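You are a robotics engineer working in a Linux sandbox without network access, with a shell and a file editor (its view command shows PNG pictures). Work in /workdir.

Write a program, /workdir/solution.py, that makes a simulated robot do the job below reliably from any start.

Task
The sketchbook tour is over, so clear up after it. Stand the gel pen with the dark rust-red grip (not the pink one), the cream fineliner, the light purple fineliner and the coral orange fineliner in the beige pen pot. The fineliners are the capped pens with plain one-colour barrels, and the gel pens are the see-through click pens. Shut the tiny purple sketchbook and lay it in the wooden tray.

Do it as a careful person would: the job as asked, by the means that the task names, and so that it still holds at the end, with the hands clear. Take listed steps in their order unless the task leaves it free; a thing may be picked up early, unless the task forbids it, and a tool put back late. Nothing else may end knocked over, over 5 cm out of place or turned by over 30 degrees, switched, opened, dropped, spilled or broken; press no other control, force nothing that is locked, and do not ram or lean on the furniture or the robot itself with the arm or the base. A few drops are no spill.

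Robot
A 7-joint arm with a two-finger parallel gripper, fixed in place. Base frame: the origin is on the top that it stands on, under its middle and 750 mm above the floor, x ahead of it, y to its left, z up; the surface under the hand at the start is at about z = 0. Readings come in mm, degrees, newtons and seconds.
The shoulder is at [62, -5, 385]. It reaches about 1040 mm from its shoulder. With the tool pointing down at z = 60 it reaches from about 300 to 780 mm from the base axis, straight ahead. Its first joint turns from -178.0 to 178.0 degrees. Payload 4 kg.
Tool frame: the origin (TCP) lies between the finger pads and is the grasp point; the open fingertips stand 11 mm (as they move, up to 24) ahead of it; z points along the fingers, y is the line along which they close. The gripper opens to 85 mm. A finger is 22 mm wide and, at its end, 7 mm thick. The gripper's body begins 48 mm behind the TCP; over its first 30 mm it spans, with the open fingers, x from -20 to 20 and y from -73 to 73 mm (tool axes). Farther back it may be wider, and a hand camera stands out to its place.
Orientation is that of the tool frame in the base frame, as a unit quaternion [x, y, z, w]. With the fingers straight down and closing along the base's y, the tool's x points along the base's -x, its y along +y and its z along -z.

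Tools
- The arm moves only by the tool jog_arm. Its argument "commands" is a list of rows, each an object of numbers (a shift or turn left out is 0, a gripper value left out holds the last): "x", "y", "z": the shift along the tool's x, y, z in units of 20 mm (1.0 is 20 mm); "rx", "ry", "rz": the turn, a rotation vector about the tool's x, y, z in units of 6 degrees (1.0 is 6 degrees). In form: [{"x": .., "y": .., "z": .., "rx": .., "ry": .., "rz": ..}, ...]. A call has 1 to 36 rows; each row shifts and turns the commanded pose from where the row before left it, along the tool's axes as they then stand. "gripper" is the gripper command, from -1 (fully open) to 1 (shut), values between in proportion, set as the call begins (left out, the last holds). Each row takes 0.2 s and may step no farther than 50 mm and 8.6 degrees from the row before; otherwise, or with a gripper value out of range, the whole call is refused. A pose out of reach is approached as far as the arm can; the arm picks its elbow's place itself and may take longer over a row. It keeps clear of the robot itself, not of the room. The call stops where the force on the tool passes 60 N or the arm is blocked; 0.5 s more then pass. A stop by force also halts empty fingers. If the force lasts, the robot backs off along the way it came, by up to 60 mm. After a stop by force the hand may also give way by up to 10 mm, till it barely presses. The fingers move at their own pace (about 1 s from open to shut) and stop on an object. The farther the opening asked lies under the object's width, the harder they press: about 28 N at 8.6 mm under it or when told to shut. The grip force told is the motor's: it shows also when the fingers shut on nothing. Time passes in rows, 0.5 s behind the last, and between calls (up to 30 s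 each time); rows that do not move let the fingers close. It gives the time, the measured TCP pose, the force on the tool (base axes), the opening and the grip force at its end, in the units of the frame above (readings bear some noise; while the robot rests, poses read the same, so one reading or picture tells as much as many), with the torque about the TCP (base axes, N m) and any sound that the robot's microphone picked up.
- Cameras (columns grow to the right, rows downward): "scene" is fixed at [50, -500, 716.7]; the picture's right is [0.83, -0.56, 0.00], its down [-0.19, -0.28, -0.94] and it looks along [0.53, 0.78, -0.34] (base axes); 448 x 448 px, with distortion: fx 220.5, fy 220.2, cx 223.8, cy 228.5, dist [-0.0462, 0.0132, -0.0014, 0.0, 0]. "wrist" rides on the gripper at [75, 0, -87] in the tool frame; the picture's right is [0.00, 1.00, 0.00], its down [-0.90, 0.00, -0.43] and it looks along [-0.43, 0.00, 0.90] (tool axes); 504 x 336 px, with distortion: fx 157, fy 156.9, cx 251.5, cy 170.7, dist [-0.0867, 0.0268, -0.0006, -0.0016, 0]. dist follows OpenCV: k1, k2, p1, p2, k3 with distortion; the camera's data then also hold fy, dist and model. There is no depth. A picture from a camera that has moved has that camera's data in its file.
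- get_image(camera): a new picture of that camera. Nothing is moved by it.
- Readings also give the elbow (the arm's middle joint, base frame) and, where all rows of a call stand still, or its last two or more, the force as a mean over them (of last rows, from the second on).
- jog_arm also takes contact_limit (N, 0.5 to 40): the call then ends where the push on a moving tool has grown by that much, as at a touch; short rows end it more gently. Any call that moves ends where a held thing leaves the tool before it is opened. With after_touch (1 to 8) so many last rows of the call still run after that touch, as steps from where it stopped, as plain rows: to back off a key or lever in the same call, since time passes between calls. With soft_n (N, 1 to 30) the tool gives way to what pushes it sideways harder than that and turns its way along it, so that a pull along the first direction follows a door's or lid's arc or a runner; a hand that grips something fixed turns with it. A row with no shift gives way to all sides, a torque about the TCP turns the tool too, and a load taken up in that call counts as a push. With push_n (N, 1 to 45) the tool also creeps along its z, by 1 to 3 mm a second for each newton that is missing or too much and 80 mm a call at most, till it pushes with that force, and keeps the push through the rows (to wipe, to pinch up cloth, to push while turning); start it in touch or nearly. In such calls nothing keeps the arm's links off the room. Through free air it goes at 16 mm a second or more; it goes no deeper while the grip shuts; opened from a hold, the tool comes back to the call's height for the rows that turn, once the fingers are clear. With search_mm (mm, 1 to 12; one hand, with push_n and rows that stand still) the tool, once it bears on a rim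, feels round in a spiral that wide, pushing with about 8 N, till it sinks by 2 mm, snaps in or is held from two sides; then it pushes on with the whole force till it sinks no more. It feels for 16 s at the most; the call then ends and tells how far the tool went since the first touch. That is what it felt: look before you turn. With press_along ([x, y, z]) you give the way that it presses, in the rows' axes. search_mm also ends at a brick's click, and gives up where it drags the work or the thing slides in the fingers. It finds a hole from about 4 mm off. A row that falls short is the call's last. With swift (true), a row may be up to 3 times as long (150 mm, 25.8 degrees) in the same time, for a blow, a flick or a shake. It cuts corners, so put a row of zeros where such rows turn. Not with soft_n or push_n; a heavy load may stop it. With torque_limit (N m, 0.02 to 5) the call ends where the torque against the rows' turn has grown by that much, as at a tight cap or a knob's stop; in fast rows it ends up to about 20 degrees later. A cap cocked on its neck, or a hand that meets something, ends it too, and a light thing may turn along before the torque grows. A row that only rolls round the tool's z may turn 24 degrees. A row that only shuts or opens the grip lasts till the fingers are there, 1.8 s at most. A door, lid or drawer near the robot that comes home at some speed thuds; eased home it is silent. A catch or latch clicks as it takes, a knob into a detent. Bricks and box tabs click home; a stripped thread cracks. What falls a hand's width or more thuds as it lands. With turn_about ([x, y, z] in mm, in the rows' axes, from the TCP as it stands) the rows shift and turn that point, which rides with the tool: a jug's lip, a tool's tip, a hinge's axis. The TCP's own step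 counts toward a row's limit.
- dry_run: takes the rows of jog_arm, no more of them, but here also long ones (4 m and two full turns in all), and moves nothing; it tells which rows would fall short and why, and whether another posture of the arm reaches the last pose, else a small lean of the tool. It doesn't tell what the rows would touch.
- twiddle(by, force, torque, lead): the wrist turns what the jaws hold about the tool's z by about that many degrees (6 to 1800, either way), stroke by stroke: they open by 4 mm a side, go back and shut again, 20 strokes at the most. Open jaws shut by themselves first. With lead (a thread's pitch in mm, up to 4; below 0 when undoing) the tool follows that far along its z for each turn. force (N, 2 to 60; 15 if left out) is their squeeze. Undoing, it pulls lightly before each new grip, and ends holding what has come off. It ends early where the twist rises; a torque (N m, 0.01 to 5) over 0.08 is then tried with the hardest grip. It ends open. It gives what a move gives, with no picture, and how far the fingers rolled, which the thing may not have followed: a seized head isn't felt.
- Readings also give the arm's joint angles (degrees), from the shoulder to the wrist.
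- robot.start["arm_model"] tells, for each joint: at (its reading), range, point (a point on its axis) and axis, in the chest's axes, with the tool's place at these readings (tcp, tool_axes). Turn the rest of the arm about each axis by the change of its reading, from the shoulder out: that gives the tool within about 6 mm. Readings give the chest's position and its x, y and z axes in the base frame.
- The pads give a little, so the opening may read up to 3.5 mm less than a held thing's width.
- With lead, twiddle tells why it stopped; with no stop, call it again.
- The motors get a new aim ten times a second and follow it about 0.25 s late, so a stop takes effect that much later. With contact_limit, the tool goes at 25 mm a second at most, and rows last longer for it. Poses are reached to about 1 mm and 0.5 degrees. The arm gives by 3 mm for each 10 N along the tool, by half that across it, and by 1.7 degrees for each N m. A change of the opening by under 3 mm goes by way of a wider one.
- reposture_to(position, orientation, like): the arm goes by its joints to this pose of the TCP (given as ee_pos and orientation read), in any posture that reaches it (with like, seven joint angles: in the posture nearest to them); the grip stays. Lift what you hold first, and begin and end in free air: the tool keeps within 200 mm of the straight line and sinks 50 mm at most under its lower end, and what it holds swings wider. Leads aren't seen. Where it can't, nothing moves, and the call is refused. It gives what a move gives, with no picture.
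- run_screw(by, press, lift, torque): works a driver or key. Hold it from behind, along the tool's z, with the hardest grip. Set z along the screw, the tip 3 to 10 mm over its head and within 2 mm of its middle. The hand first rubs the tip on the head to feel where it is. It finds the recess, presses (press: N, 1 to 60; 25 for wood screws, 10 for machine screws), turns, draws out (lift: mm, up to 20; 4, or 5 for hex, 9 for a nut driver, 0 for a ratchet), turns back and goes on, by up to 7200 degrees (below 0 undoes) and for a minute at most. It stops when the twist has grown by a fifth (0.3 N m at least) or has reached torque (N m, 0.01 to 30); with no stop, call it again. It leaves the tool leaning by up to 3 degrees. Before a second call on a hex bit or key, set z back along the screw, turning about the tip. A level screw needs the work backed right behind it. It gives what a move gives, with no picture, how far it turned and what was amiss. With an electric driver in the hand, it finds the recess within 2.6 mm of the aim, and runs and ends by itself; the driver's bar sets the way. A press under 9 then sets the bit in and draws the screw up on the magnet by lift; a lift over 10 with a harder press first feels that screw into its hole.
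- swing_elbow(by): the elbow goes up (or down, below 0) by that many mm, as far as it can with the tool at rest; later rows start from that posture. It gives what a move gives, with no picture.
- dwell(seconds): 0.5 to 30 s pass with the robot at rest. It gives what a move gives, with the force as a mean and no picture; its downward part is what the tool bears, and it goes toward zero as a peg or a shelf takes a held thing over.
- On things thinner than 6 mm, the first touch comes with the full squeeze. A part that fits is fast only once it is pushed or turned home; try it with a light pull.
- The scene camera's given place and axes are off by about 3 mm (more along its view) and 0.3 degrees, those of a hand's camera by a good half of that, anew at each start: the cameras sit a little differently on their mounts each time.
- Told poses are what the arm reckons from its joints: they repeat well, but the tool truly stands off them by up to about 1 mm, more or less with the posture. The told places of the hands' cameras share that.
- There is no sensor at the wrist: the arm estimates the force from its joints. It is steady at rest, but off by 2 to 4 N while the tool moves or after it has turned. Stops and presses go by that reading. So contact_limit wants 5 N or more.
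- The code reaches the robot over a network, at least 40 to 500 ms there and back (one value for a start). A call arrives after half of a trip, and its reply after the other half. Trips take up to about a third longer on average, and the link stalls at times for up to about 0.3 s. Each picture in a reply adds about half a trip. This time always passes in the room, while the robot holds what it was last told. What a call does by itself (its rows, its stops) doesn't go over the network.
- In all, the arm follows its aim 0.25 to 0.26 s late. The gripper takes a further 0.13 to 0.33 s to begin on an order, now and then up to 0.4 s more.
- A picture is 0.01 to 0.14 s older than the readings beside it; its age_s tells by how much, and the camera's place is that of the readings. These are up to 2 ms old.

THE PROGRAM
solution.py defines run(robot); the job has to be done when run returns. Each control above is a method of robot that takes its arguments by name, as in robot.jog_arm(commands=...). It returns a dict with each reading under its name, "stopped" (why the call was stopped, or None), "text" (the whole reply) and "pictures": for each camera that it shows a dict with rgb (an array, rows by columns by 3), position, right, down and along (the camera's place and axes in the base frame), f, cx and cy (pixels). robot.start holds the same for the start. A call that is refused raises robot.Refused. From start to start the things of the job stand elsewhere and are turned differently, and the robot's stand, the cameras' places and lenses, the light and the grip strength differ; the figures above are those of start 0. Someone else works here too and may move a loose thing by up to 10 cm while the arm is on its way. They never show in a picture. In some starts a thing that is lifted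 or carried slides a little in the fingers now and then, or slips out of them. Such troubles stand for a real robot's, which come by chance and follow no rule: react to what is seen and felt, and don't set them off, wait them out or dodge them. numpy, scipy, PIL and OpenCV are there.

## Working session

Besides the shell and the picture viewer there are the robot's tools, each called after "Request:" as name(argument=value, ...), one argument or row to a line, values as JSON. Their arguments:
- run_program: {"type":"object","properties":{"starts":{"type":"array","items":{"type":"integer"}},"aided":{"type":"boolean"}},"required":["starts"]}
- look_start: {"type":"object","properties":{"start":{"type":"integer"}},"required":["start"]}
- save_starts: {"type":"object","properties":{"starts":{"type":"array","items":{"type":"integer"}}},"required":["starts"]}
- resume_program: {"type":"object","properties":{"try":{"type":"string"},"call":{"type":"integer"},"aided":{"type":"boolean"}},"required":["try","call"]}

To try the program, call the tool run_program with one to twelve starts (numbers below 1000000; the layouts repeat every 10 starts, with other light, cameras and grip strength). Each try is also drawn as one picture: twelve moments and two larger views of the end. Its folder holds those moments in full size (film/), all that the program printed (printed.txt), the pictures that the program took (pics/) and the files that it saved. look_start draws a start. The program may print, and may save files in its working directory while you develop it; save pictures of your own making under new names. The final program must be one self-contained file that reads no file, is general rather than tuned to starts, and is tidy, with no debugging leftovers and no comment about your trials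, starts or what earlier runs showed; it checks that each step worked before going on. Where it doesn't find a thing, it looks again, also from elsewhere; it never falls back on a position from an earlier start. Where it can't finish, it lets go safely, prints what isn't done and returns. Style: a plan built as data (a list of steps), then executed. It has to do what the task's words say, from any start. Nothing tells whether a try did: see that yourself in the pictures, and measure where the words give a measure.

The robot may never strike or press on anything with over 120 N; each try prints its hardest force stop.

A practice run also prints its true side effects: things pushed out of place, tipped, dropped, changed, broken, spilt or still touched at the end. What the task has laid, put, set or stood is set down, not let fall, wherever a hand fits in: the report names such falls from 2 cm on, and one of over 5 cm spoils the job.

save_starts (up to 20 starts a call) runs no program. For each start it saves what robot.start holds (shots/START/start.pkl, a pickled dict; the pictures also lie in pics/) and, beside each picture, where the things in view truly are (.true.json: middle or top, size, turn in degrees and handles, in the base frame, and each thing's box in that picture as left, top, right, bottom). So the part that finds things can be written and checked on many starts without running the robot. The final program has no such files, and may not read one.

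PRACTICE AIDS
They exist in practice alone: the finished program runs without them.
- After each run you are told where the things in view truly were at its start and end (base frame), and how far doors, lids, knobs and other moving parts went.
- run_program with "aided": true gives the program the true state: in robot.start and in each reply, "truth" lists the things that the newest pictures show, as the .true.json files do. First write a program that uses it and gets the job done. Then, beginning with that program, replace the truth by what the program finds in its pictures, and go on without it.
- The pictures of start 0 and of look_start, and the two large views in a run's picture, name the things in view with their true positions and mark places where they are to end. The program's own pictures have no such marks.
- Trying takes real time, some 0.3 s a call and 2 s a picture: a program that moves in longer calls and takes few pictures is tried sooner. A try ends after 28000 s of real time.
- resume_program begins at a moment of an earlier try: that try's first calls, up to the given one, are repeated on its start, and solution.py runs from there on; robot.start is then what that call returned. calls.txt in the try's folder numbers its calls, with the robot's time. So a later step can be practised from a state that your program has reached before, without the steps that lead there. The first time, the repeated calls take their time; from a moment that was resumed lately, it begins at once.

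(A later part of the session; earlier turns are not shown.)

View /workdir/runs/020_start119/film.png

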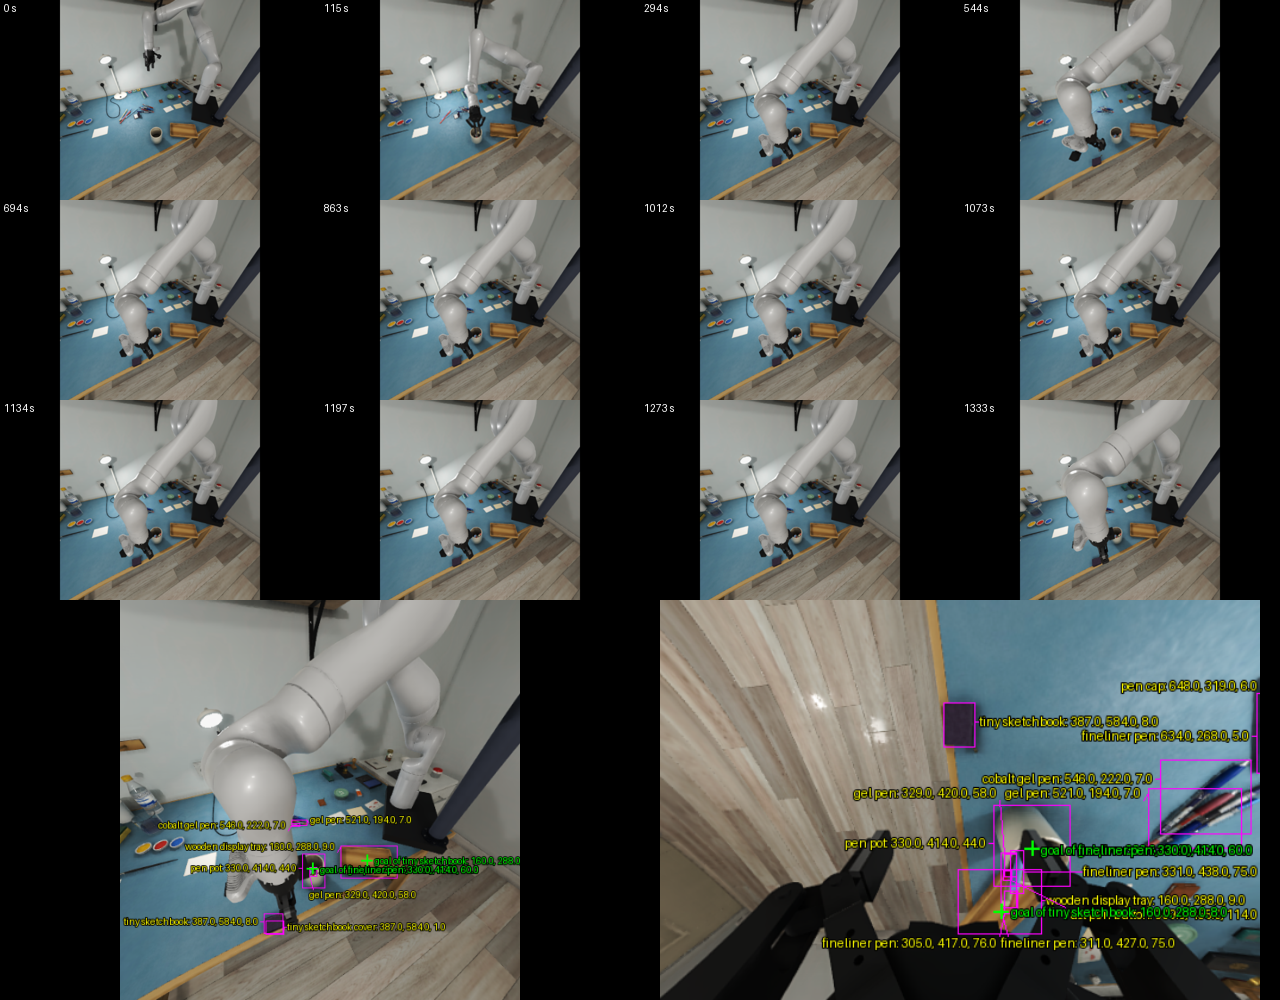

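```bash
cd /workdir && ls runs/020_start119 && ls runs/020_start119/pics | wc -l && sed -n 135,215p runs/020_start119/calls.txt | cut -c1-200; cat dev/mont.py
```

```text
calls.txt
film
film.png
pics
printed.txt
solution.py
636
135 253.5 s jog_arm
136 254.5 s jog_arm
137 255.7 s jog_arm
138 259.7 s reposture_to
139 262.2 s reposture_to
140 263.1 s jog_arm
141 264.3 s jog_arm
142 265.1 s jog_arm
143 266.9 s jog_arm
144 267.1 s get_image
145 276.7 s reposture_to
146 276.9 s get_image
147 280.3 s reposture_to
148 280.4 s get_image
149 283.6 s reposture_to
150 286.2 s reposture_to
151 286.4 s get_image
152 289.5 s reposture_to
153 292.1 s reposture_to
154 292.3 s get_image
155 293.8 s get_image
156 299.2 s reposture_to
157 299.3 s get_image
158 302.4 s reposture_to
159 302.5 s get_image
160 306.5 s reposture_to
161 309.2 s reposture_to
162 309.3 s get_image
163 312.4 s reposture_to
164 315.0 s reposture_to
165 315.1 s get_image
166 315.8 s get_image
167 321.1 s reposture_to
168 321.2 s get_image
169 324.0 s reposture_to
170 324.1 s get_image
171 329.3 s reposture_to
172 329.4 s get_image
173 332.6 s reposture_to
174 335.2 s reposture_to
175 335.3 s get_image
176 336.2 s get_image
177 341.1 s reposture_to
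178 341.2 s get_image
179 344.3 s reposture_to
180 344.4 s get_image
181 347.9 s reposture_to
182 350.6 s reposture_to
183 350.7 s get_image
184 353.9 s reposture_to
185 356.8 s reposture_to
186 356.9 s get_image
187 358.3 s get_image
188 363.7 s reposture_to
189 363.9 s get_image
190 366.6 s reposture_to
191 366.7 s get_image
192 370.2 s reposture_to
193 372.8 s reposture_to
194 372.9 s get_image
195 374.6 s jog_arm
196 375.4 s jog_arm
197 380.0 s reposture_to
198 380.1 s get_image
199 381.0 s get_image
200 385.7 s reposture_to
201 386.0 s get_image
202 389.1 s reposture_to
203 389.2 s get_image
204 394.5 s reposture_to
205 394.6 s get_image
206 397.8 s reposture_to
207 400.4 s reposture_to
208 400.5 s get_image
209 401.9 s get_image
210 407.4 s reposture_to
211 407.6 s get_image
212 410.6 s reposture_to
213 410.8 s get_image
214 414.6 s reposture_to
215 417.3 s reposture_to
import pickle,cv2,numpy as np,sys
S=pickle.load(open(sys.argv[1]+'/shots.pkl','rb'))
idx=eval(sys.argv[2]); cols=int(sys.argv[3]) if len(sys.argv)>3 else 3; sc=float(sys.argv[4]) if len(sys.argv)>4 else 1
ims=[]
for i in idx:
    if i>=len(S): break
    im=S[i]['pic']['rgb']
    if im.shape[0]!=336: im=np.pad(cv2.resize(im,(336,336)),((0,0),(0,168),(0,0)))
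    im=cv2.resize(im,None,fx=sc,fy=sc,interpolation=cv2.INTER_CUBIC); cv2.putText(im,str(i),(5,20),0,.7,(255,255,0),2); ims.append(im)
while len(ims)%cols: ims.append(ims[0]*0)
cv2.imwrite(sys.argv[5] if len(sys.argv)>5 else 'v/a.png',np.vstack([np.hstack(ims[i:i+cols]) for i in range(0,len(ims),cols)])[...,::-1]); print(len(S))
```

```bash
cd /workdir && cp solution.py v/clean_v3.py && cat src/*.py dev/spy.py > solution.py
```

```text
(no output)
```

Request:
run_program(
  starts=[119,115,117],
  aided=true,
)

```text
start 119: the program ran to its end; ended at 600 s after 326 calls; force stops 0; side effects: none; picture: runs/021_start119/film.png
truly, at the start (base frame, mm): gel pen middle [531.0, 134.0, 6.0], turned -97.0 degrees; pen pot middle [330.0, 414.0, 44.0], turned -157.0 degrees; fineliner pen middle [696.0, 312.0, 5.0], turned -168.0 degrees; fineliner pen middle [674.0, 295.0, 5.0], turned -179.0 degrees; fineliner pen middle [663.0, 332.0, 5.0], turned 0.0 degrees; tiny sketchbook cover middle [560.0, 270.0, 18.0], turned to 115.0 degrees (shut 0.0, open 180.0); wooden display tray middle [160.0, 288.0, 9.0], turned -165.0 degrees; tiny notebook cover middle [438.0, 10.0, 7.0], turned to -0.0 degrees (shut 0.0, open 180.0); fineliner pen middle [659.0, -65.0, 5.0], turned 47.0 degrees; fineliner pen middle [669.0, -43.0, 5.0], turned 46.0 degrees; fineliner pen middle [679.0, -22.0, 5.0], turned 44.0 degrees; tin lid middle [354.0, -85.0, 26.0], turned -125.0 degrees; lamp arm middle [875.0, 142.0, 428.0], turned to -0.0 degrees (shut 0.0, open 50.0); light gel pen middle [521.0, 158.0, 6.0], turned -92.0 degrees; navy gel pen middle [543.0, 173.0, 6.0], turned -89.0 degrees; round tin middle [354.0, -85.0, 14.0], turned -125.0 degrees
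truly, at the end (base frame, mm): gel pen middle [331.0, 419.0, 59.0], turned 87.0 degrees; pen pot middle [330.0, 414.0, 44.0], turned -157.0 degrees; fineliner pen middle [314.0, 431.0, 74.0], turned 29.0 degrees; fineliner pen middle [334.0, 439.0, 76.0], turned 28.0 degrees; fineliner pen middle [308.0, 422.0, 74.0], turned 32.0 degrees; tiny sketchbook cover middle [164.0, 281.0, 9.0], turned to 176.5 degrees (shut 0.0, open 180.0); tiny sketchbook middle [148.0, 310.0, 8.0], turned -63.0 degrees; wooden display tray middle [157.0, 287.0, 9.0], turned -165.0 degrees; drawing card middle [329.0, 96.0, 0.0], turned -131.0 degrees; drawing card middle [244.0, 18.0, 0.0], turned -142.0 degrees; gel pen middle [521.0, 194.0, 7.0], turned 93.0 degrees; light gel pen middle [521.0, 159.0, 6.0], turned -91.0 degrees; cobalt gel pen middle [546.0, 222.0, 7.0], turned 106.0 degrees; navy gel pen middle [543.0, 173.0, 6.0], turned -89.0 degrees; tiny notebook cover middle [438.0, 10.0, 7.0], turned to -0.0 degrees (shut 0.0, open 180.0); picture card middle [163.0, -71.0, 0.0], turned -126.0 degrees
truly, parts that move: tiny sketchbook cover turns from 0 (shut) to 180 (open) degrees: 115 at the start, -0 to 177 on the way, 176.5 at the end; tiny notebook cover turns from 0 (shut) to 180 (open) degrees: -0 at the start, -0 to -0 on the way, -0 at the end; lamp arm turns from 0 (shut) to 50 (open) degrees: -0 at the start, -0 to -0 on the way, -0 at the end; fourteenth tiny sketchbook leaf turns from 0 (shut) to 180 (open) degrees: -0 at the start, -0 to 169.5 on the way, 157.1 at the end; tiny sketchbook charm turns from -70 (shut) to 70 (open) degrees: 0 at the start, -70.4 to 0.2 on the way, -30.1 at the end; navy pen button slides from 0 (shut) to 6 (open) mm: -0 at the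 start, -0 to -0 on the way, -0 at the end; sky pen button slides from 0 (shut) to 6 (open) mm: -0 at the start, -0 to -0 on the way, -0 at the end; rust pen button slides from 0 (shut) to 6 (open) mm: -0 at the start, -0 to -0 on the way, -0 at the end
Setback in 'lay the sketchbook in the tray': the sketchbook met something above the tray's floor
Setback in 'lay the sketchbook in the tray': the fingers met something on their way behind the cover
Setback in 'press its cover home': the cover is still open
Setback in 'press its cover home': the cover is still open
Setback in 'press its cover home': the cover is still open
Setback in 'press its cover home': the cover is still open
Setback in 'press its cover home': the cover is still open
Setback in 'press its cover home': the cover is still open
Not done: press its cover home

start 115: the program ran to its end; ended at 342 s after 163 calls; force stops 0; side effects: none; picture: runs/021_start115/film.png
truly, at the start (base frame, mm): gel pen middle [630.0, 280.0, 6.0], turned 38.0 degrees; pen pot middle [402.0, 5.0, 44.0], turned 176.0 degrees; fineliner pen middle [387.0, 272.0, 5.0], turned -33.0 degrees; fineliner pen middle [415.0, 268.0, 5.0], turned -44.0 degrees; fineliner pen middle [397.0, 234.0, 5.0], turned 135.0 degrees; tiny sketchbook cover middle [513.0, 205.0, 18.0], turned to 115.0 degrees (shut 0.0, open 180.0); tiny sketchbook middle [486.0, 205.0, 3.0], turned 1.0 degrees; wooden display tray middle [823.0, -76.0, 9.0], turned -29.0 degrees; fourteenth tiny sketchbook leaf middle [486.0, 205.0, 9.0], turned to -0.0 degrees (shut 0.0, open 180.0); cobalt gel pen middle [557.0, 229.0, 7.0], turned -119.0 degrees; gel pen middle [595.0, 232.0, 7.0], turned -132.0 degrees; navy gel pen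 middle [594.0, 261.0, 6.0], turned 46.0 degrees; light gel pen middle [619.0, 257.0, 6.0], turned 43.0 degrees; pen cap middle [416.0, 233.0, 6.0], turned -60.0 degrees; fineliner pen middle [462.0, 259.0, 5.0], turned -60.0 degrees; pen cap middle [375.0, 228.0, 6.0], turned -44.0 degrees
truly, at the end (base frame, mm): pen pot middle [402.0, 5.0, 44.0], turned 176.0 degrees; fineliner pen middle [407.0, -15.0, 72.0], turned 159.0 degrees; fineliner pen middle [384.0, -11.0, 74.0], turned 165.0 degrees; tiny sketchbook cover middle [806.0, -65.0, 14.0], turned to -0.0 degrees (shut 0.0, open 180.0); wooden display tray middle [823.0, -76.0, 9.0], turned -29.0 degrees; drawing card middle [800.0, 165.0, 0.0], turned 4.0 degrees; coral pen button middle [646.0, 187.0, 5.0], slid to -0.0 (shut 0.0, open 6.0); drawing card middle [915.0, 160.0, 0.0], turned -7.0 degrees; cobalt pen button middle [617.0, 196.0, 5.0], slid to -0.0 (shut 0.0, open 6.0); gel pen middle [595.0, 232.0, 7.0], turned -132.0 degrees; cobalt gel pen middle [557.0, 229.0, 7.0], turned -119.0 degrees; light gel pen middle [619.0, 257.0, 6.0], turned 43.0 degrees; picture card middle [1035.0, 165.0, 0.0], turned 9.0 degrees; navy gel pen middle [594.0, 261.0, 6.0], turned 46.0 degrees; tiny notebook cover middle [783.0, 302.0, 7.0], turned to -0.0 degrees (shut 0.0, open 180.0)
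truly, parts that move: tiny sketchbook cover turns from 0 (shut) to 180 (open) degrees: 115 at the start, -0 to 115 on the way, -0 at the end; fourteenth tiny sketchbook leaf turns from 0 (shut) to 180 (open) degrees: -0 at the start, -0 to -0 on the way, -0 at the end; tiny notebook cover turns from 0 (shut) to 180 (open) degrees: -0 at the start, -0 to -0 on the way, -0 at the end; tiny sketchbook charm turns from -70 (shut) to 70 (open) degrees: 0 at the start, -70 to 0.2 on the way, -0 at the end; navy pen button slides from 0 (shut) to 6 (open) mm: -0 at the start, -0 to -0 on the way, -0 at the end; sky pen button slides from 0 (shut) to 6 (open) mm: -0 at the start, -0 to -0 on the way, -0 at the end; rust pen button slides from 0 (shut) to 6 (open) mm: -0 at the start, -0 to -0 on the way, -0 at the end; cobalt pen button slides from 0 (shut) to 6 (open) mm: -0 at the start, -0 to -0 on the way, -0 at the end
All done.

start 117: the program ran to its end; ended at 324 s after 186 calls; force stops 0; side effects: none; picture: runs/021_start117/film.png
truly, at the start (base frame, mm): gel pen middle [531.0, 134.0, 6.0], turned -97.0 degrees; pen pot middle [563.0, 550.0, 44.0], turned -150.0 degrees; fineliner pen middle [696.0, 312.0, 5.0], turned -168.0 degrees; fineliner pen middle [674.0, 295.0, 5.0], turned -179.0 degrees; fineliner pen middle [663.0, 332.0, 5.0], turned 0.0 degrees; tiny sketchbook cover middle [560.0, 270.0, 18.0], turned to 115.0 degrees (shut 0.0, open 180.0); wooden display tray middle [216.0, 287.0, 9.0], turned -73.0 degrees; tiny notebook cover middle [438.0, 10.0, 7.0], turned to -0.0 degrees (shut 0.0, open 180.0); tin lid middle [354.0, -85.0, 26.0], turned -125.0 degrees; round tin middle [354.0, -85.0, 14.0], turned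 -125.0 degrees; light gel pen middle [521.0, 158.0, 6.0], turned -92.0 degrees; drawing card middle [329.0, 96.0, 0.0], turned -131.0 degrees; navy gel pen middle [543.0, 173.0, 6.0], turned -89.0 degrees; gel pen middle [521.0, 194.0, 7.0], turned 93.0 degrees; lamp arm middle [875.0, 142.0, 428.0], turned to -0.0 degrees (shut 0.0, open 50.0); cobalt gel pen middle [546.0, 222.0, 7.0], turned 106.0 degrees
truly, at the end (base frame, mm): gel pen middle [567.0, 557.0, 58.0], turned -24.0 degrees; pen pot middle [563.0, 550.0, 44.0], turned -150.0 degrees; fineliner pen middle [554.0, 568.0, 73.0], turned -1.0 degrees; fineliner pen middle [576.0, 572.0, 76.0], turned -1.0 degrees; fineliner pen middle [543.0, 561.0, 75.0], turned 0.0 degrees; tiny sketchbook cover middle [210.0, 309.0, 14.0], turned to -0.0 degrees (shut 0.0, open 180.0); tiny sketchbook middle [210.0, 309.0, 8.0], turned 17.0 degrees; wooden display tray middle [215.0, 286.0, 9.0], turned -73.0 degrees; drawing card middle [329.0, 96.0, 0.0], turned -131.0 degrees; gel pen middle [521.0, 194.0, 7.0], turned 93.0 degrees; cobalt gel pen middle [546.0, 222.0, 7.0], turned 106.0 degrees; light gel pen middle [521.0, 158.0, 6.0], turned -92.0 degrees; drawing card middle [244.0, 18.0, 0.0], turned -142.0 degrees; navy gel pen middle [543.0, 173.0, 6.0], turned -89.0 degrees; tiny notebook cover middle [438.0, 10.0, 7.0], turned to -0.0 degrees (shut 0.0, open 180.0); fineliner pen middle [635.0, 268.0, 5.0], turned 165.0 degrees
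truly, parts that move: tiny sketchbook cover turns from 0 (shut) to 180 (open) degrees: 115 at the start, -0 to 115 on the way, -0 at the end; tiny notebook cover turns from 0 (shut) to 180 (open) degrees: -0 at the start, -0 to -0 on the way, -0 at the end; lamp arm turns from 0 (shut) to 50 (open) degrees: -0 at the start, -0 to -0 on the way, -0 at the end; fourteenth tiny sketchbook leaf turns from 0 (shut) to 180 (open) degrees: -0 at the start, -0 to -0 on the way, -0 at the end; stapler lever turns from -9 (shut) to 0 (open) degrees: -9 at the start, -9 to -9 on the way, -9 at the end; navy pen button slides from 0 (shut) to 6 (open) mm: -0 at the start, -0 to -0 on the way, -0 at the end; tiny sketchbook charm turns from -70 (shut) to 70 (open) degrees: 0 at the start, -70 to 0.2 on the way, -0 at the end; sky pen button slides from 0 (shut) to 6 (open) mm: -0 at the start, -0 to -0 on the way, -0 at the end
All done.
```

```bash
cd /workdir && awk '/STEP shut the/{p=1} p' runs/021_start119/log.txt | head -130 | cut -c1-190; cat dev/book.py
```

```text
STEP shut the sketchbook
    choose cost 6 None [29. 51.  0. 89. -0. 40.  0.] 0.0s
  rep  216.2 [521.8, 259.0, 97.3] F [1.9, 3.9, -3.7] w 85.3 q [29 51  0 89  0 40  0]  
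  shot 31 wrist
    find tiny sketchbook 0.98 [578.9 290.5   0. ] az 45.9 c 115 1.0s
    choose cost 10 None [27. 50.  0. 88. -0. 42. 19.] 0.0s
  rep  219.3 [533.9, 244.0, 112.1] F [2.0, 4.8, -4.8] w 85.3 q [27 50  0 88  1 42 18]  
  shot 32 wrist
    find tiny sketchbook 0.97 [578.4 290.9   0. ] az 45.8 c 114 0.7s
  jog {'gripper': 1.0} 222.4 [533.8, 244.0, 111.7] F [1.6, 5.2, -5.3] w 0.0 q [27 50  0 88  1 42 18]  
  jog  223.2 [540.2, 251.1, 86.2] F [1.7, 3.1, -3.6] w 0.0 q [27 54  0 86  1 41 18]  
  shot 33 wrist
    stays tiny sketchbook True 0.0s
  jog {'contact_limit': 6.0} 227.1 [538.2, 250.1, 50.5] F [-0.8, -1.1, 0.7] w 0.0 q [27 57  0 87  1 36 17]  
  jog  228.3 [563.1, 274.8, 55.6] F [-1.0, -1.3, -0.3] w 0.0 q [28 60  0 78  1 42 17]  
  jog {'contact_limit': 8} 231.2 [575.9, 289.3, 42.1] F [0.3, -0.5, 1.3] w 0.0 q [29 63 -1 74  0 44 17]  
  jog {'contact_limit': 6.0} 233.3 [575.1, 287.4, 34.8] F [0.5, 1.9, -1.0] w 0.0 q [29 63  0 74  0 43 16] stopped in row 6: the force on the tool changed by as much as was asked; the command
  jog  234.9 [574.9, 287.5, 104.6] F [0.0, 1.3, -2.4] w 0.0 q [29 56 -1 74  1 50 16]  
  jog {'gripper': -1.0} 236.9 [575.1, 287.6, 104.5] F [0.8, 1.2, -1.5] w 85.3 q [29 56 -1 74  1 50 16]  
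    choose cost 6 None [29. 51.  0. 89. -0. 40.  0.] 0.0s
  rep  238.6 [521.3, 258.5, 97.3] F [1.3, 1.7, -2.6] w 85.3 q [29 51  0 89  0 40  0]  
  shot 34 wrist
    find tiny sketchbook 0.95 [579.2 291.5   0. ] az 45.6 c 0 0.7s
STEP lay the sketchbook in the tray
    choose cost 6 None [29. 51.  0. 89. -0. 40.  0.] 0.0s
  rep  240.4 [521.7, 258.8, 97.2] F [1.1, 0.9, -1.4] w 85.3 q [29 51  0 89  0 40  0]  
  shot 35 wrist
    find tiny sketchbook 0.95 [580.3 291.9   0. ] az 45.6 c 0 0.7s
    choose cost 0 (np.float64(53.0), 0) [27. 51.  0. 88. -0. 41. 18.] 0.0s
  rep  243.1 [534.8, 245.2, 102.2] F [1.1, 0.8, -0.7] w 85.3 q [27 51  0 88  1 41 18]  
  shot 36 wrist
    find tiny sketchbook 0.95 [579.5 292.1   0. ] az 45.8 c 0 0.7s
  jog {'gripper': -0.48} 245.4 [534.6, 245.4, 102.1] F [1.8, 1.2, -0.4] w 63.4 q [27 51  0 88  1 41 18]  
  jog  246.8 [579.5, 292.2, 63.2] F [0.4, 1.2, -2.2] w 63.4 q [29 61  0 72  0 47 16]  
  shot 37 wrist
    stays tiny sketchbook True 0.0s
  jog  247.9 [579.6, 291.8, 38.8] F [0.7, 1.4, -2.7] w 63.4 q [29 63  0 72  1 44 16]  
  jog {'contact_limit': 6.0} 250.9 [579.8, 292.2, 18.4] F [-0.8, 1.1, 1.6] w 63.4 q [29 65  0 72  0 42 16] stopped in row 12: the force on the tool changed by as much as was asked; the comma
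  jog  251.7 [579.9, 292.0, 20.7] F [-0.4, -0.1, 0.4] w 63.4 q [29 65 -1 72  0 42 16]  
  jog {'gripper': 1.0} 253.8 [579.9, 292.0, 21.7] F [-0.6, 0.0, 3.3] w 49.3 q [29 65  0 72  0 43 16]  
  jog  254.9 [579.6, 292.3, 35.3] F [-1.1, 0.5, -0.9] w 49.3 q [29 64 -1 72  0 44 16]  
  jog  256.1 [579.7, 291.9, 95.1] F [-1.0, -0.1, -0.6] w 49.3 q [29 58 -1 72  1 50 16]  
    choose cost 103 None [  67.   49.  -20.  114. -143.  -31.  -10.] 1.5s
  rep  260.2 [476.1, 515.1, 138.7] F [-1.2, -1.7, 0.5] w 49.3 q [ 38  54  -6  82 -34  30   9]  
  rep  262.8 [395.6, 603.8, 176.9] F [-1.1, -0.1, 1.7] w 49.3 q [ 47  49 -12  93 -70   8   2]  
reposture_to REFUSED it found no way there; nothing moved
  rep  264.7 [346.9, 589.8, 147.2] F [-0.5, -0.7, 1.2] w 49.3 q [ 53  49 -12  98 -82  -1  -8]  
  rep  266.3 [288.0, 541.5, 110.7] F [-0.2, -1.0, -0.5] w 49.3 q [  55   50  -19  104 -104  -13   -5]  
  rep  269.0 [136.0, 359.2, 69.5] F [0.7, -1.2, 0.2] w 49.3 q [  65   50  -23  114 -140  -33  -13]  
  shot 38 wrist
    find wooden tray 0.97 [160.5 286.9   0. ] az 14.8 c 0 0.2s
  jog  270.6 [160.8, 289.8, 69.1] F [-0.4, -0.5, 1.1] w 49.3 q [  63   46  -16  126 -135  -22  -14]  
  shot 39 wrist
    stays wooden tray True 0.0s
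  jog  272.0 [151.3, 298.7, 56.3] F [7.1, -0.8, 27.0] w 49.3 q [  67   48  -14  126 -133  -19  -18]  
  jog  273.1 [147.2, 296.4, 46.5] F [6.0, 2.7, 27.2] w 49.7 q [  69   49  -12  126 -132  -18  -20]  
  jog {'contact_limit': 6.0} 274.5 [146.6, 295.5, 42.0] F [1.0, -0.9, -0.7] w 49.3 q [  69   50  -11  126 -131  -17  -20] stopped in row 4: the force on the tool changed by as much as was as
PRINT Setback in 'lay the sketchbook in the tray': the sketchbook met something above the tray's floor
  jog {'gripper': 1.0} 275.4 [146.4, 295.4, 42.6] F [1.5, -1.8, -1.3] w 49.3 q [  69   50  -12  126 -131  -17  -20]  
  jog  277.0 [146.2, 294.6, 180.2] F [1.0, -2.0, -1.6] w 49.3 q [  53   31  -33  123 -150  -41   -3]  
    choose cost 0 None [29. 53.  0. 71.  0. 56. 17.] 0.0s
  rep  278.1 [168.0, 332.9, 219.5] F [0.8, -1.6, -1.2] w 49.3 q [  52   25  -34  121 -149  -42   -4]  
  rep  280.7 [334.5, 522.5, 260.8] F [1.9, -1.3, 0.2] w 49.3 q [  47   32  -23  108 -113  -16    2]  
reposture_to REFUSED it found no way there; nothing moved
  rep  282.7 [389.3, 574.3, 283.9] F [0.3, -0.8, -1.0] w 49.3 q [ 44  36 -20 102 -91  -5   2]  
  rep  284.4 [428.0, 594.9, 289.5] F [0.4, -0.5, -0.9] w 49.3 q [ 40  39 -17  96 -75   7   7]  
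  rep  287.2 [489.3, 523.2, 225.3] F [1.4, -1.0, -0.4] w 49.3 q [ 34  46 -10  84 -36  31  10]  
  rep  289.9 [580.2, 291.8, 151.6] F [0.8, 0.0, -0.2] w 49.3 q [29 53  0 71  0 56 16]  
  jog {'contact_limit': 6.0} 297.8 [579.9, 291.8, 61.4] F [1.2, -0.5, 0.9] w 49.3 q [29 61  0 73  0 46 17]  
  jog {'contact_limit': 6.0} 301.1 [580.1, 292.2, 34.2] F [-1.1, -0.3, 0.6] w 49.3 q [29 64  0 72  0 44 17] stopped in row 14: the force on the tool changed by as much as was asked; the comm
  jog {'gripper': -0.48} 302.3 [579.9, 292.0, 33.8] F [-1.1, 0.3, 0.1] w 62.6 q [29 64  0 72  0 44 17]  
  jog  304.0 [579.7, 291.9, 163.5] F [-1.4, -0.8, -1.8] w 62.6 q [29 52 -1 71  1 57 16]  
  jog {'gripper': -1.0} 305.4 [580.0, 292.1, 163.5] F [-0.7, -0.6, -1.2] w 85.0 q [29 52 -1 71  1 57 16]  
    choose cost 6 None [29. 51.  0. 89. -0. 40.  0.] 0.0s
  rep  307.1 [521.9, 259.7, 96.9] F [0.5, -0.9, 0.1] w 85.0 q [29 51  0 89  0 40  0]  
  shot 40 wrist
    find tiny sketchbook 0.90 [570.9 284.    0. ] az 43.8 c 14 1.0s
    choose cost 115 (np.float64(53.0), 0) [27. 50.  0. 91. -0. 39. 17.] 0.0s
  rep  310.1 [524.6, 239.3, 101.8] F [-1.1, -0.5, 0.7] w 85.0 q [26 50 -1 90  1 39 16]  
  shot 41 wrist
    find tiny sketchbook 0.88 [570.1 283.8   0. ] az 46.1 c 16 0.7s
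  jog {'gripper': -0.48} 312.4 [524.1, 239.1, 101.3] F [-1.7, 1.0, 0.5] w 62.6 q [27 50 -1 90  1 39 16]  
  jog  313.6 [570.0, 284.4, 63.9] F [-1.4, -1.2, 0.2] w 62.6 q [28 60 -1 76  2 45 16]  
  shot 42 wrist
    stays tiny sketchbook True 0.0s
  jog  315.3 [569.5, 283.5, 170.6] F [-0.3, 1.4, -1.1] w 62.6 q [28 50 -2 74  2 56 16]  
  jog {'gripper': -1.0} 316.7 [569.6, 283.6, 170.4] F [-0.1, 0.9, -0.8] w 85.0 q [28 50 -2 74  2 56 16]  
    choose cost 6 None [29. 50.  0. 92. -0. 38.  0.] 0.0s
  rep  318.5 [511.9, 252.1, 97.0] F [0.3, 0.6, 1.4] w 85.0 q [29 50  0 92  0 38  0]  
  shot 43 wrist
    find tiny sketchbook 0.87 [571.4 283.8   0. ] az 47.4 c 17 0.7s
    choose cost 0 None [ 35.  53.   0.  80.  -0.  47. -78.] 0.0s
  rep  324.2 [524.0, 327.4, 112.0] F [-0.5, -1.4, -1.3] w 85.0 q [ 36  53   1  80  -1  47 -77]  
  shot 44 wrist
    find tiny sketchbook 0.85 [570.5 283.1   0. ] az 43.0 c 19 1.2s
  jog {'gripper': 1.0} 327.6 [524.0, 327.3, 111.8] F [-0.4, -1.3, -0.7] w 0.0 q [ 36  53   1  80  -1  47 -77]  
  jog  328.8 [563.4, 277.0, 86.6] F [-2.3, 1.0, -0.6] w 0.0 q [ 30  56   2  78  -2  46 -74]  
  shot 45 wrist
    stays tiny sketchbook True 0.0s
  jog {'contact_limit': 6.0} 332.7 [564.5, 277.3, 57.1] F [0.1, -2.2, 2.0] w 0.0 q [ 30  60   2  78  -2  43 -74] stopped in row 14: the force on the tool changed by as much as was asked; the
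PRINT Setback in 'lay the sketchbook in the tray': the fingers met something on their way behind the cover
  jog  334.2 [562.2, 276.3, 169.6] F [0.0, -1.3, -1.0] w 0.0 q [ 30  49   3  76  -2  55 -74]  
  jog {'gripper': -1.0} 336.5 [562.6, 276.6, 169.9] F [0.4, -1.6, -1.3] w 85.3 q [ 30  49   3  76  -2  55 -74]  
    choose cost 10 None [ 34.  52.   0.  87.  -0.  41. -50.] 0.0s
  rep  338.6 [506.7, 301.7, 96.4] F [2.2, 0.6, -0.6] w 85.3 q [ 34  52   0  86   0  41 -50]  
  shot 46 wrist
    find tiny sketchbook 0.96 [566.2 277.6   0. ] az 43.3 c 9 1.1s
    choose cost 188 (np.float64(53.0), 0) [27. 50.  0. 92. -0. 38. 16.] 0.0s
  rep  344.1 [519.1, 233.0, 101.5] F [0.7, -1.6, -1.8] w 85.3 q [26 50 -1 92  1 38 15]  
  shot 47 wrist
    find tiny sketchbook 0.94 [566.1 279.3   0. ] az 45.0 c 6 0.8s
  jog {'gripper': -0.48} 346.5 [518.9, 233.1, 101.2] F [0.5, -1.2, -1.3] w 63.4 q [26 50 -1 92  1 38 16]  
  jog  347.9 [565.7, 279.6, 63.7] F [1.3, -1.9, -1.4] w 63.4 q [28 59 -1 77  1 44 15]  
  shot 48 wrist
    stays tiny sketchbook True 0.0s
  jog  349.0 [567.3, 279.5, 39.0] F [0.1, -2.9, -1.6] w 63.4 q [28 62 -1 77  1 41 15]  
  jog {'contact_limit': 6.0} 351.9 [565.8, 278.9, 18.5] F [2.0, 0.2, 0.3] w 63.4 q [28 64 -1 77  2 39 15] stopped in row 12: the force on the tool changed by as much as was asked; the comman
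  jog  352.8 [565.7, 278.7, 20.4] F [2.0, 0.3, -0.1] w 63.4 q [28 64 -1 77  2 40 15]  
  jog {'gripper': 1.0} 354.8 [565.7, 278.4, 21.1] F [-0.2, 0.4, 3.1] w 54.0 q [28 64 -1 76  2 40 15]  
  jog  355.8 [565.2, 278.3, 35.8] F [1.9, 0.9, -1.2] w 54.0 q [28 62 -1 77  2 41 15]  
  jog  357.1 [565.1, 278.4, 96.2] F [1.8, 0.8, -0.2] w 54.0 q [28 56 -1 77  2 47 15]  
    choose cost 103 None [  66.   49.  -20.  114. -143.  -32.   -9.] 1.5s
  rep  361.2 [461.0, 491.1, 111.7] F [1.6, 0.7, -0.7] w 53.3 q [ 37  54  -7  86 -33  27   8]  
  rep  363.9 [382.3, 573.0, 123.0] F [1.2, 0.4, 1.4] w 53.3 q [ 46  53 -11  95 -68   8   1]  
reposture_to REFUSED it found no way there; nothing moved
  rep  365.7 [339.5, 564.8, 109.6] F [0.7, 1.3, 1.2] w 53.3 q [ 51  52 -14 100 -79  -2 -10]  
  rep  367.9 [286.9, 522.8, 88.2] F [0.1, 1.1, -0.5] w 53.3 q [  55   51  -18  104 -104  -14   -5]  
  rep  370.5 [141.4, 360.0, 69.0] F [2.9, 0.6, 0.3] w 53.3 q [  65   50  -22  114 -140  -33  -12]  
  shot 49 wrist
    find wooden tray 0.97 [156.5 286.4   0. ] az 14.8 c 0 0.2s
exec(open('/workdir/dev/data.py').read())
import re,os
np.set_printoptions(precision=0)
for run in sys.argv[1:]:
    S=shots(os.path.basename(run)); L=open(run+'/log.txt').read().split('STEP lay')[1]; print('==',run)
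    for l in L.splitlines()[1:]:
        if 'choose' in l and 'None' in l: continue
        m=re.match(r'\s+shot (\d+) wrist',l)
        if m:
            sh=S[int(m[1])]; T={t['name']:t for t in sh['truth'] or []}
            c=T.get('tiny sketchbook cover')
            if c: print('   #',m[1],sh['R'].T@(np.array(c['centre'])-sh['p']),c['now'])
        elif l.startswith('  rep') and 'left' not in l: continue
        else: print(re.sub(r' q \[.*?\]','',l).replace('tiny sketchbook','book').replace('wooden ','').replace("'gripper': ",'g').replace("'contact_limit': ",'c')[:105])
```

```bash
cd /workdir && python dev/book.py runs/021_start119 | head -50; ls runs/020_start119/pics | sed -n '70,100p'; sed -n 112,146p runs/020_start119/calls.txt | tr '\n' ';'
```

```text
== runs/021_start119
   # 35 [65.  1. 88.] -0.0
    find book 0.95 [580.3 291.9   0. ] az 45.6 c 0 0.7s
    choose cost 0 (np.float64(53.0), 0) [27. 51.  0. 88. -0. 41. 18.] 0.0s
   # 36 [63.  0. 93.] -0.0
    find book 0.95 [579.5 292.1   0. ] az 45.8 c 0 0.7s
  jog {g-0.48} 245.4 [534.6, 245.4, 102.1] F [1.8, 1.2, -0.4] w 63.4  
  jog  246.8 [579.5, 292.2, 63.2] F [0.4, 1.2, -2.2] w 63.4  
   # 37 [-2.  1. 54.] -0.0
    stays book True 0.0s
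  jog  247.9 [579.6, 291.8, 38.8] F [0.7, 1.4, -2.7] w 63.4  
  jog {c6.0} 250.9 [579.8, 292.2, 18.4] F [-0.8, 1.1, 1.6] w 63.4 stopped in row 12: the force on the too
  jog  251.7 [579.9, 292.0, 20.7] F [-0.4, -0.1, 0.4] w 63.4  
  jog {g1.0} 253.8 [579.9, 292.0, 21.7] F [-0.6, 0.0, 3.3] w 49.3  
  jog  254.9 [579.6, 292.3, 35.3] F [-1.1, 0.5, -0.9] w 49.3  
  jog  256.1 [579.7, 291.9, 95.1] F [-1.0, -0.1, -0.6] w 49.3  
reposture_to REFUSED it found no way there; nothing moved
   # 38 [-3. -0. 15.] 62.0
    find tray 0.97 [160.5 286.9   0. ] az 14.8 c 0 0.2s
  jog  270.6 [160.8, 289.8, 69.1] F [-0.4, -0.5, 1.1] w 49.3  
   # 39 [-3.  0. 15.] 121.1
    stays tray True 0.0s
  jog  272.0 [151.3, 298.7, 56.3] F [7.1, -0.8, 27.0] w 49.3  
  jog  273.1 [147.2, 296.4, 46.5] F [6.0, 2.7, 27.2] w 49.7  
  jog {c6.0} 274.5 [146.6, 295.5, 42.0] F [1.0, -0.9, -0.7] w 49.3 stopped in row 4: the force on the too
PRINT Setback in 'lay the sketchbook in the tray': the sketchbook met something above the tray's floor
  jog {g1.0} 275.4 [146.4, 295.4, 42.6] F [1.5, -1.8, -1.3] w 49.3  
  jog  277.0 [146.2, 294.6, 180.2] F [1.0, -2.0, -1.6] w 49.3  
reposture_to REFUSED it found no way there; nothing moved
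  jog {c6.0} 297.8 [579.9, 291.8, 61.4] F [1.2, -0.5, 0.9] w 49.3  
  jog {c6.0} 301.1 [580.1, 292.2, 34.2] F [-1.1, -0.3, 0.6] w 49.3 stopped in row 14: the force on the to
  jog {g-0.48} 302.3 [579.9, 292.0, 33.8] F [-1.1, 0.3, 0.1] w 62.6  
  jog  304.0 [579.7, 291.9, 163.5] F [-1.4, -0.8, -1.8] w 62.6  
  jog {g-1.0} 305.4 [580.0, 292.1, 163.5] F [-0.7, -0.6, -1.2] w 85.0  
   # 40 [61.  3. 72.] 84.8
    find book 0.90 [570.9 284.    0. ] az 43.8 c 14 1.0s
    choose cost 115 (np.float64(53.0), 0) [27. 50.  0. 91. -0. 39. 17.] 0.0s
   # 41 [70.  1. 77.] 84.8
    find book 0.88 [570.1 283.8   0. ] az 46.1 c 16 0.7s
  jog {g-0.48} 312.4 [524.1, 239.1, 101.3] F [-1.7, 1.0, 0.5] w 62.6  
  jog  313.6 [570.0, 284.4, 63.9] F [-1.4, -1.2, 0.2] w 62.6  
   # 42 [ 6.  3. 39.] 84.8
    stays book True 0.0s
  jog  315.3 [569.5, 283.5, 170.6] F [-0.3, 1.4, -1.1] w 62.6  
  jog {g-1.0} 316.7 [569.6, 283.6, 170.4] F [-0.1, 0.9, -0.8] w 85.0  
   # 43 [73.  1. 72.] 84.8
    find book 0.87 [571.4 283.8   0. ] az 47.4 c 17 0.7s
   # 44 [66. -5. 87.] 84.8
    find book 0.85 [570.5 283.1   0. ] az 43.0 c 19 1.2s
  jog {g1.0} 327.6 [524.0, 327.3, 111.8] F [-0.4, -1.3, -0.7] w 0.0  
150_wrist.png
152_wrist.json
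152_wrist.png
154_wrist.json
154_wrist.png
158_wrist.json
158_wrist.png
172_scene.json
172_scene.png
174_wrist.json
174_wrist.png
176_wrist.json
176_wrist.png
180_wrist.json
180_wrist.png
183_wrist.json
183_wrist.png
184_scene.json
184_scene.png
186_wrist.json
186_wrist.png
188_wrist.json
188_wrist.png
191_wrist.json
191_wrist.png
195_wrist.json
195_wrist.png
196_scene.json
196_scene.png
198_wrist.json
198_wrist.png
112 219.1 s reposture_to;113 219.2 s get_image;114 222.1 s jog_arm;115 222.9 s jog_arm;116 223.0 s get_image;117 226.8 s jog_arm;118 228.0 s jog_arm;119 230.8 s jog_arm;120 232.9 s jog_arm;121 234.5 s jog_arm;122 236.6 s jog_arm;123 238.2 s reposture_to;124 238.4 s get_image;125 240.1 s reposture_to;126 240.2 s get_image;127 242.8 s reposture_to;128 242.9 s get_image;129 245.2 s jog_arm;130 246.7 s jog_arm;131 246.8 s get_image;132 247.9 s jog_arm;133 250.5 s jog_arm;134 251.3 s jog_arm;135 253.5 s jog_arm;136 254.5 s jog_arm;137 255.7 s jog_arm;138 259.7 s reposture_to;139 262.2 s reposture_to;140 263.1 s jog_arm;141 264.3 s jog_arm;142 265.1 s jog_arm;143 266.9 s jog_arm;144 267.1 s get_image;145 276.7 s reposture_to;146 276.9 s get_image;Exception ignored on flushing sys.stdout:
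BrokenPipeError: [Errno 32] Broken pipe
```

```bash
cd /workdir && cat dev/data.py; cat runs/020_start115/pics/$(ls runs/020_start115/pics | grep json | tail -1); echo; ls runs/020_start115/pics | grep png | tr '\n' ' '; echo; ls runs/020_start117/pics | grep png | tr '\n' ' '; python dev/mont.py runs/021_start119 "[37,38,39,40,41,44,49,50,51]" 3 0.9
```

```text
import pickle,glob,json,sys,time
for _f in sorted(glob.glob('/workdir/src/*.py')): exec(compile(open(_f).read(),_f,'exec'))
np.set_printoptions(precision=2,suppress=True,linewidth=200)
def W(s):
    if s%10==0: return (lambda x,y,z=0:np.array([x,y,z],float)),0
    if s%10==5: return (lambda x,y,z=0:np.array([x-100,y,z],float)),0
    return (lambda x,y,z=0:turn('z',-135)@np.array([x-1200.5,y-.3,z])),-135
POTS={0:(409,75),1:(584,598),2:(520,629),3:(507,578),4:(475,511),5:(402,5),6:(530,387),7:(563,550),8:(679,716),9:(330,414)}
TRAYS={0:(897,31,-15),1:(295,268,-97),2:(373,355,66),3:(318,349,-53),4:(251,254,99),5:(823,-76,-29),6:(299,405,-115),7:(216,287,-73),8:(357,315,-136),9:(160,288,-165)}
TP={'rust':((730,280),308,132),'cream':((487,272),237,142),'purple':((515,268),226,142),'coral':((497,234),45,145)}
def shots(run): return pickle.load(open(f'/workdir/runs/{run}/shots.pkl','rb'))
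def ortho(v,s,c,size,res=1,z=5,img=None):
    f,a=W(s); X,Y=np.meshgrid(np.arange(-size[0]/2,size[0]/2,res),np.arange(size[1]/2,-size[1]/2,-res))
    P=f(*c,z)+X[...,None]*heading(a)+Y[...,None]*heading(a+90)
    return v.sample(v.rgb if img is None else img,P)
def sheet(ims,cols,name='/workdir/v/a.png'):
    ims=[np.clip(i,0,255).astype(np.uint8) for i in ims]
    ims=[np.dstack([i]*3) if i.ndim==2 else i for i in ims]
    while len(ims)%cols: ims.append(ims[0]*0)
    cv2.imwrite(name,np.vstack([np.hstack(ims[i:i+cols]) for i in range(0,len(ims),cols)])[...,::-1])
def deskfn(s):
    f,a=W(s); o=f(0,0)
    def al(P):
        x=(P-o)@heading(a); y=(P-o)@heading(a+90); return (x>-150)&(x<1400)&(y>-140)&(y<660)
    return al
PENS={'rust':GEL_PEN,'cream':CREAM_PEN,'purple':PURPLE_PEN,'coral':CORAL_PEN}
def penerr(s,k,r):
    f,a=W(s); c,az,L=TP[k]; d=r.centre-f(*c); m=360
    return np.array([r.score,d@heading(az+a),d@heading(az+a+90),(r.azimuth-az-a+m/2)%m-m/2])
def mk(sh,e=np.zeros(3)): return View(sh['pic'],sh['R']@e if sh['cam']=='wrist' else 0,None if sh['cam']!='wrist' else OPEN_HAND if sh['w']>84 else HAND_WITH_PEN if 5<sh['w']<15.5 else WORKING_HAND)
try: E=pickle.load(open('/workdir/dev/E.pkl','rb'))
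except Exception: pass
def strip(v,c,az,img=None,L=90,Wd=16,z=4.8,res=.33):
    al,ac=np.arange(-L,L,res),np.arange(-Wd,Wd,res)
    P=placed(lattice(al,ac,z),np.r_[c[:2],az]).reshape(len(al),-1,3).transpose(1,0,2).copy()
    return v.sample(v.rgb if img is None else img,P)
{"position": [809.8, -55.6, 189.9], "right": [0.6476, -0.7619, -0.0051], "down": [-0.6862, -0.5861, 0.4309], "along": [-0.3313, -0.2755, -0.9024], "f": 157.0, "cx": 251.5, "cy": 170.7, "fy": 156.9, "dist": [-0.0867, 0.0268, -0.0006, -0.0016, 0], "model": "radial", "age_s": 0.036}
000_scene.png 000_wrist.png 002_wrist.png 006_wrist.png 010_wrist.png 013_wrist.png 016_wrist.png 019_wrist.png 030_wrist.png 035_wrist.png 042_wrist.png 045_wrist.png 048_wrist.png 051_wrist.png 062_wrist.png 067_wrist.png 073_wrist.png 075_wrist.png 078_wrist.png 081_wrist.png 091_wrist.png 096_wrist.png 101_wrist.png 104_wrist.png 106_wrist.png 109_wrist.png 120_wrist.png 125_wrist.png 130_wrist.png 132_wrist.png 135_wrist.png 138_wrist.png 147_wrist.png 152_wrist.png 154_wrist.png 157_wrist.png 166_wrist.png 168_wrist.png 171_wrist.png 174_wrist.png 183_wrist.png 185_wrist.png 193_wrist.png 195_wrist.png 197_wrist.png 201_wrist.png 204_wrist.png 212_wrist.png 
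000_scene.png 000_wrist.png 009_wrist.png 013_wrist.png 014_scene.png 017_wrist.png 019_wrist.png 022_wrist.png 025_wrist.png 028_wrist.png 043_wrist.png 048_wrist.png 054_wrist.png 058_wrist.png 061_wrist.png 064_wrist.png 075_wrist.png 081_wrist.png 086_wrist.png 090_wrist.png 093_wrist.png 096_wrist.png 107_wrist.png 112_wrist.png 118_wrist.png 121_wrist.png 124_wrist.png 127_wrist.png 138_wrist.png 148_wrist.png 151_wrist.png 156_wrist.png 161_wrist.png 164_wrist.png 167_wrist.png 170_wrist.png 179_wrist.png 183_wrist.png 185_wrist.png 189_wrist.png 196_wrist.png 199_wrist.png 201_wrist.png 204_wrist.png 214_wrist.png 216_wrist.png 224_wrist.png 226_wrist.png 228_wrist.png 230_wrist.png 233_wrist.png 241_wrist.png 82
```

View /workdir/v/a.png

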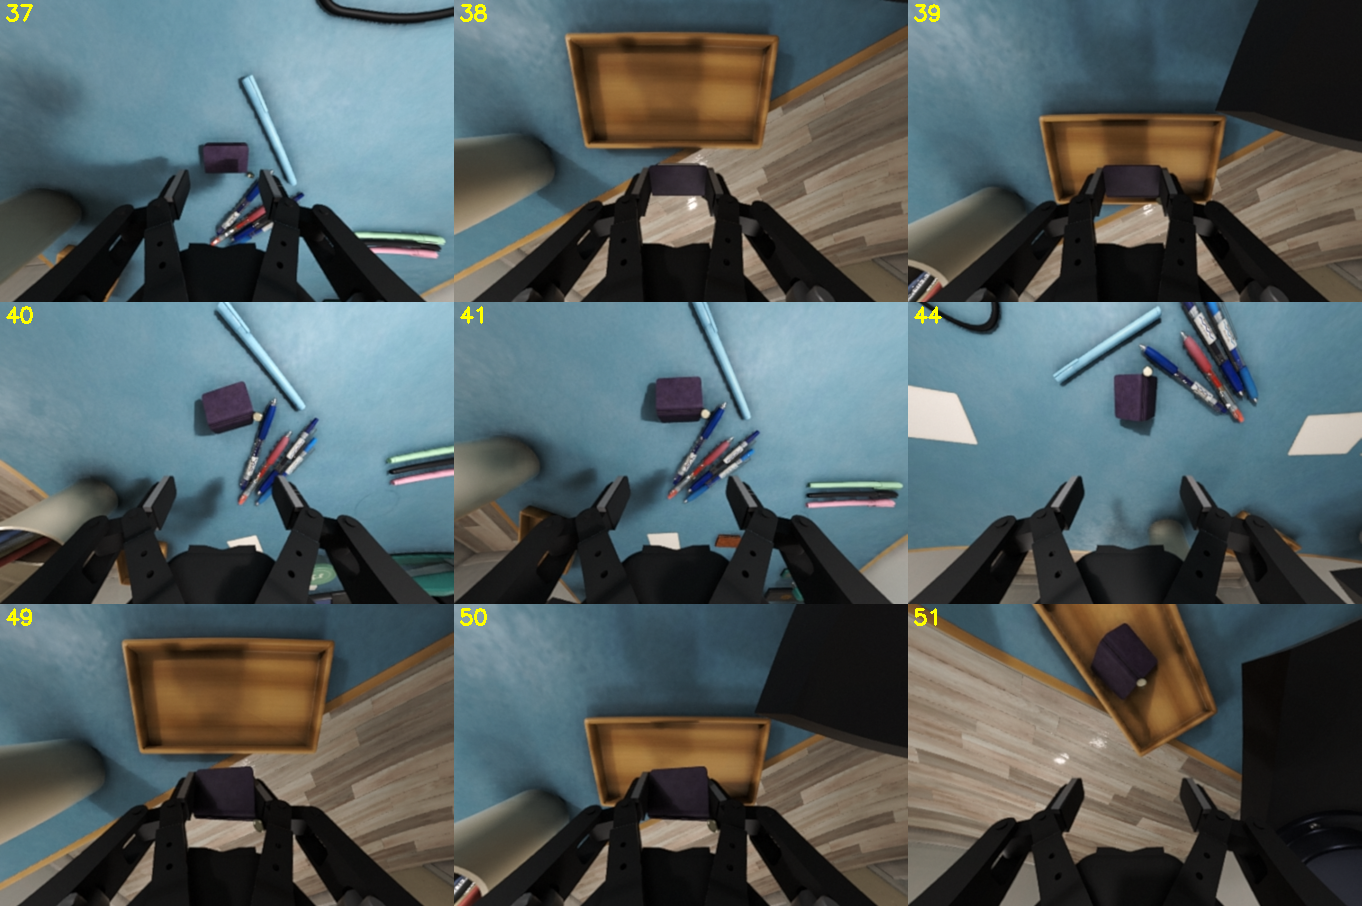

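```bash
cd /workdir && cat > dev/pm.py <<'EOF'
import cv2,numpy as np,sys
# usage: pm.py cols crop(0/1) dir:idx,idx ...
ims=[]
for a in sys.argv[3:]:
    d,ix=a.split(':')
    for i in ix.split(','):
        im=cv2.imread(f'runs/{d}/pics/{int(i):03d}_wrist.png')
        if sys.argv[2]=='1': im=cv2.resize(im[80:240,152:352],None,fx=1.7,fy=1.7,interpolation=cv2.INTER_CUBIC)
        cv2.putText(im,d[-3:]+':'+i,(5,20),0,.6,(0,255,255),2); ims.append(im)
c=int(sys.argv[1])
while len(ims)%c: ims.append(ims[0]*0)
cv2.imwrite('v/a.png',np.vstack([np.hstack(ims[i:i+c]) for i in range(0,len(ims),c)]))
EOF
python dev/pm.py 4 1 020_start115:135,138,147,166 020_start117:167,170,179,196
```

```text
(no output)
```

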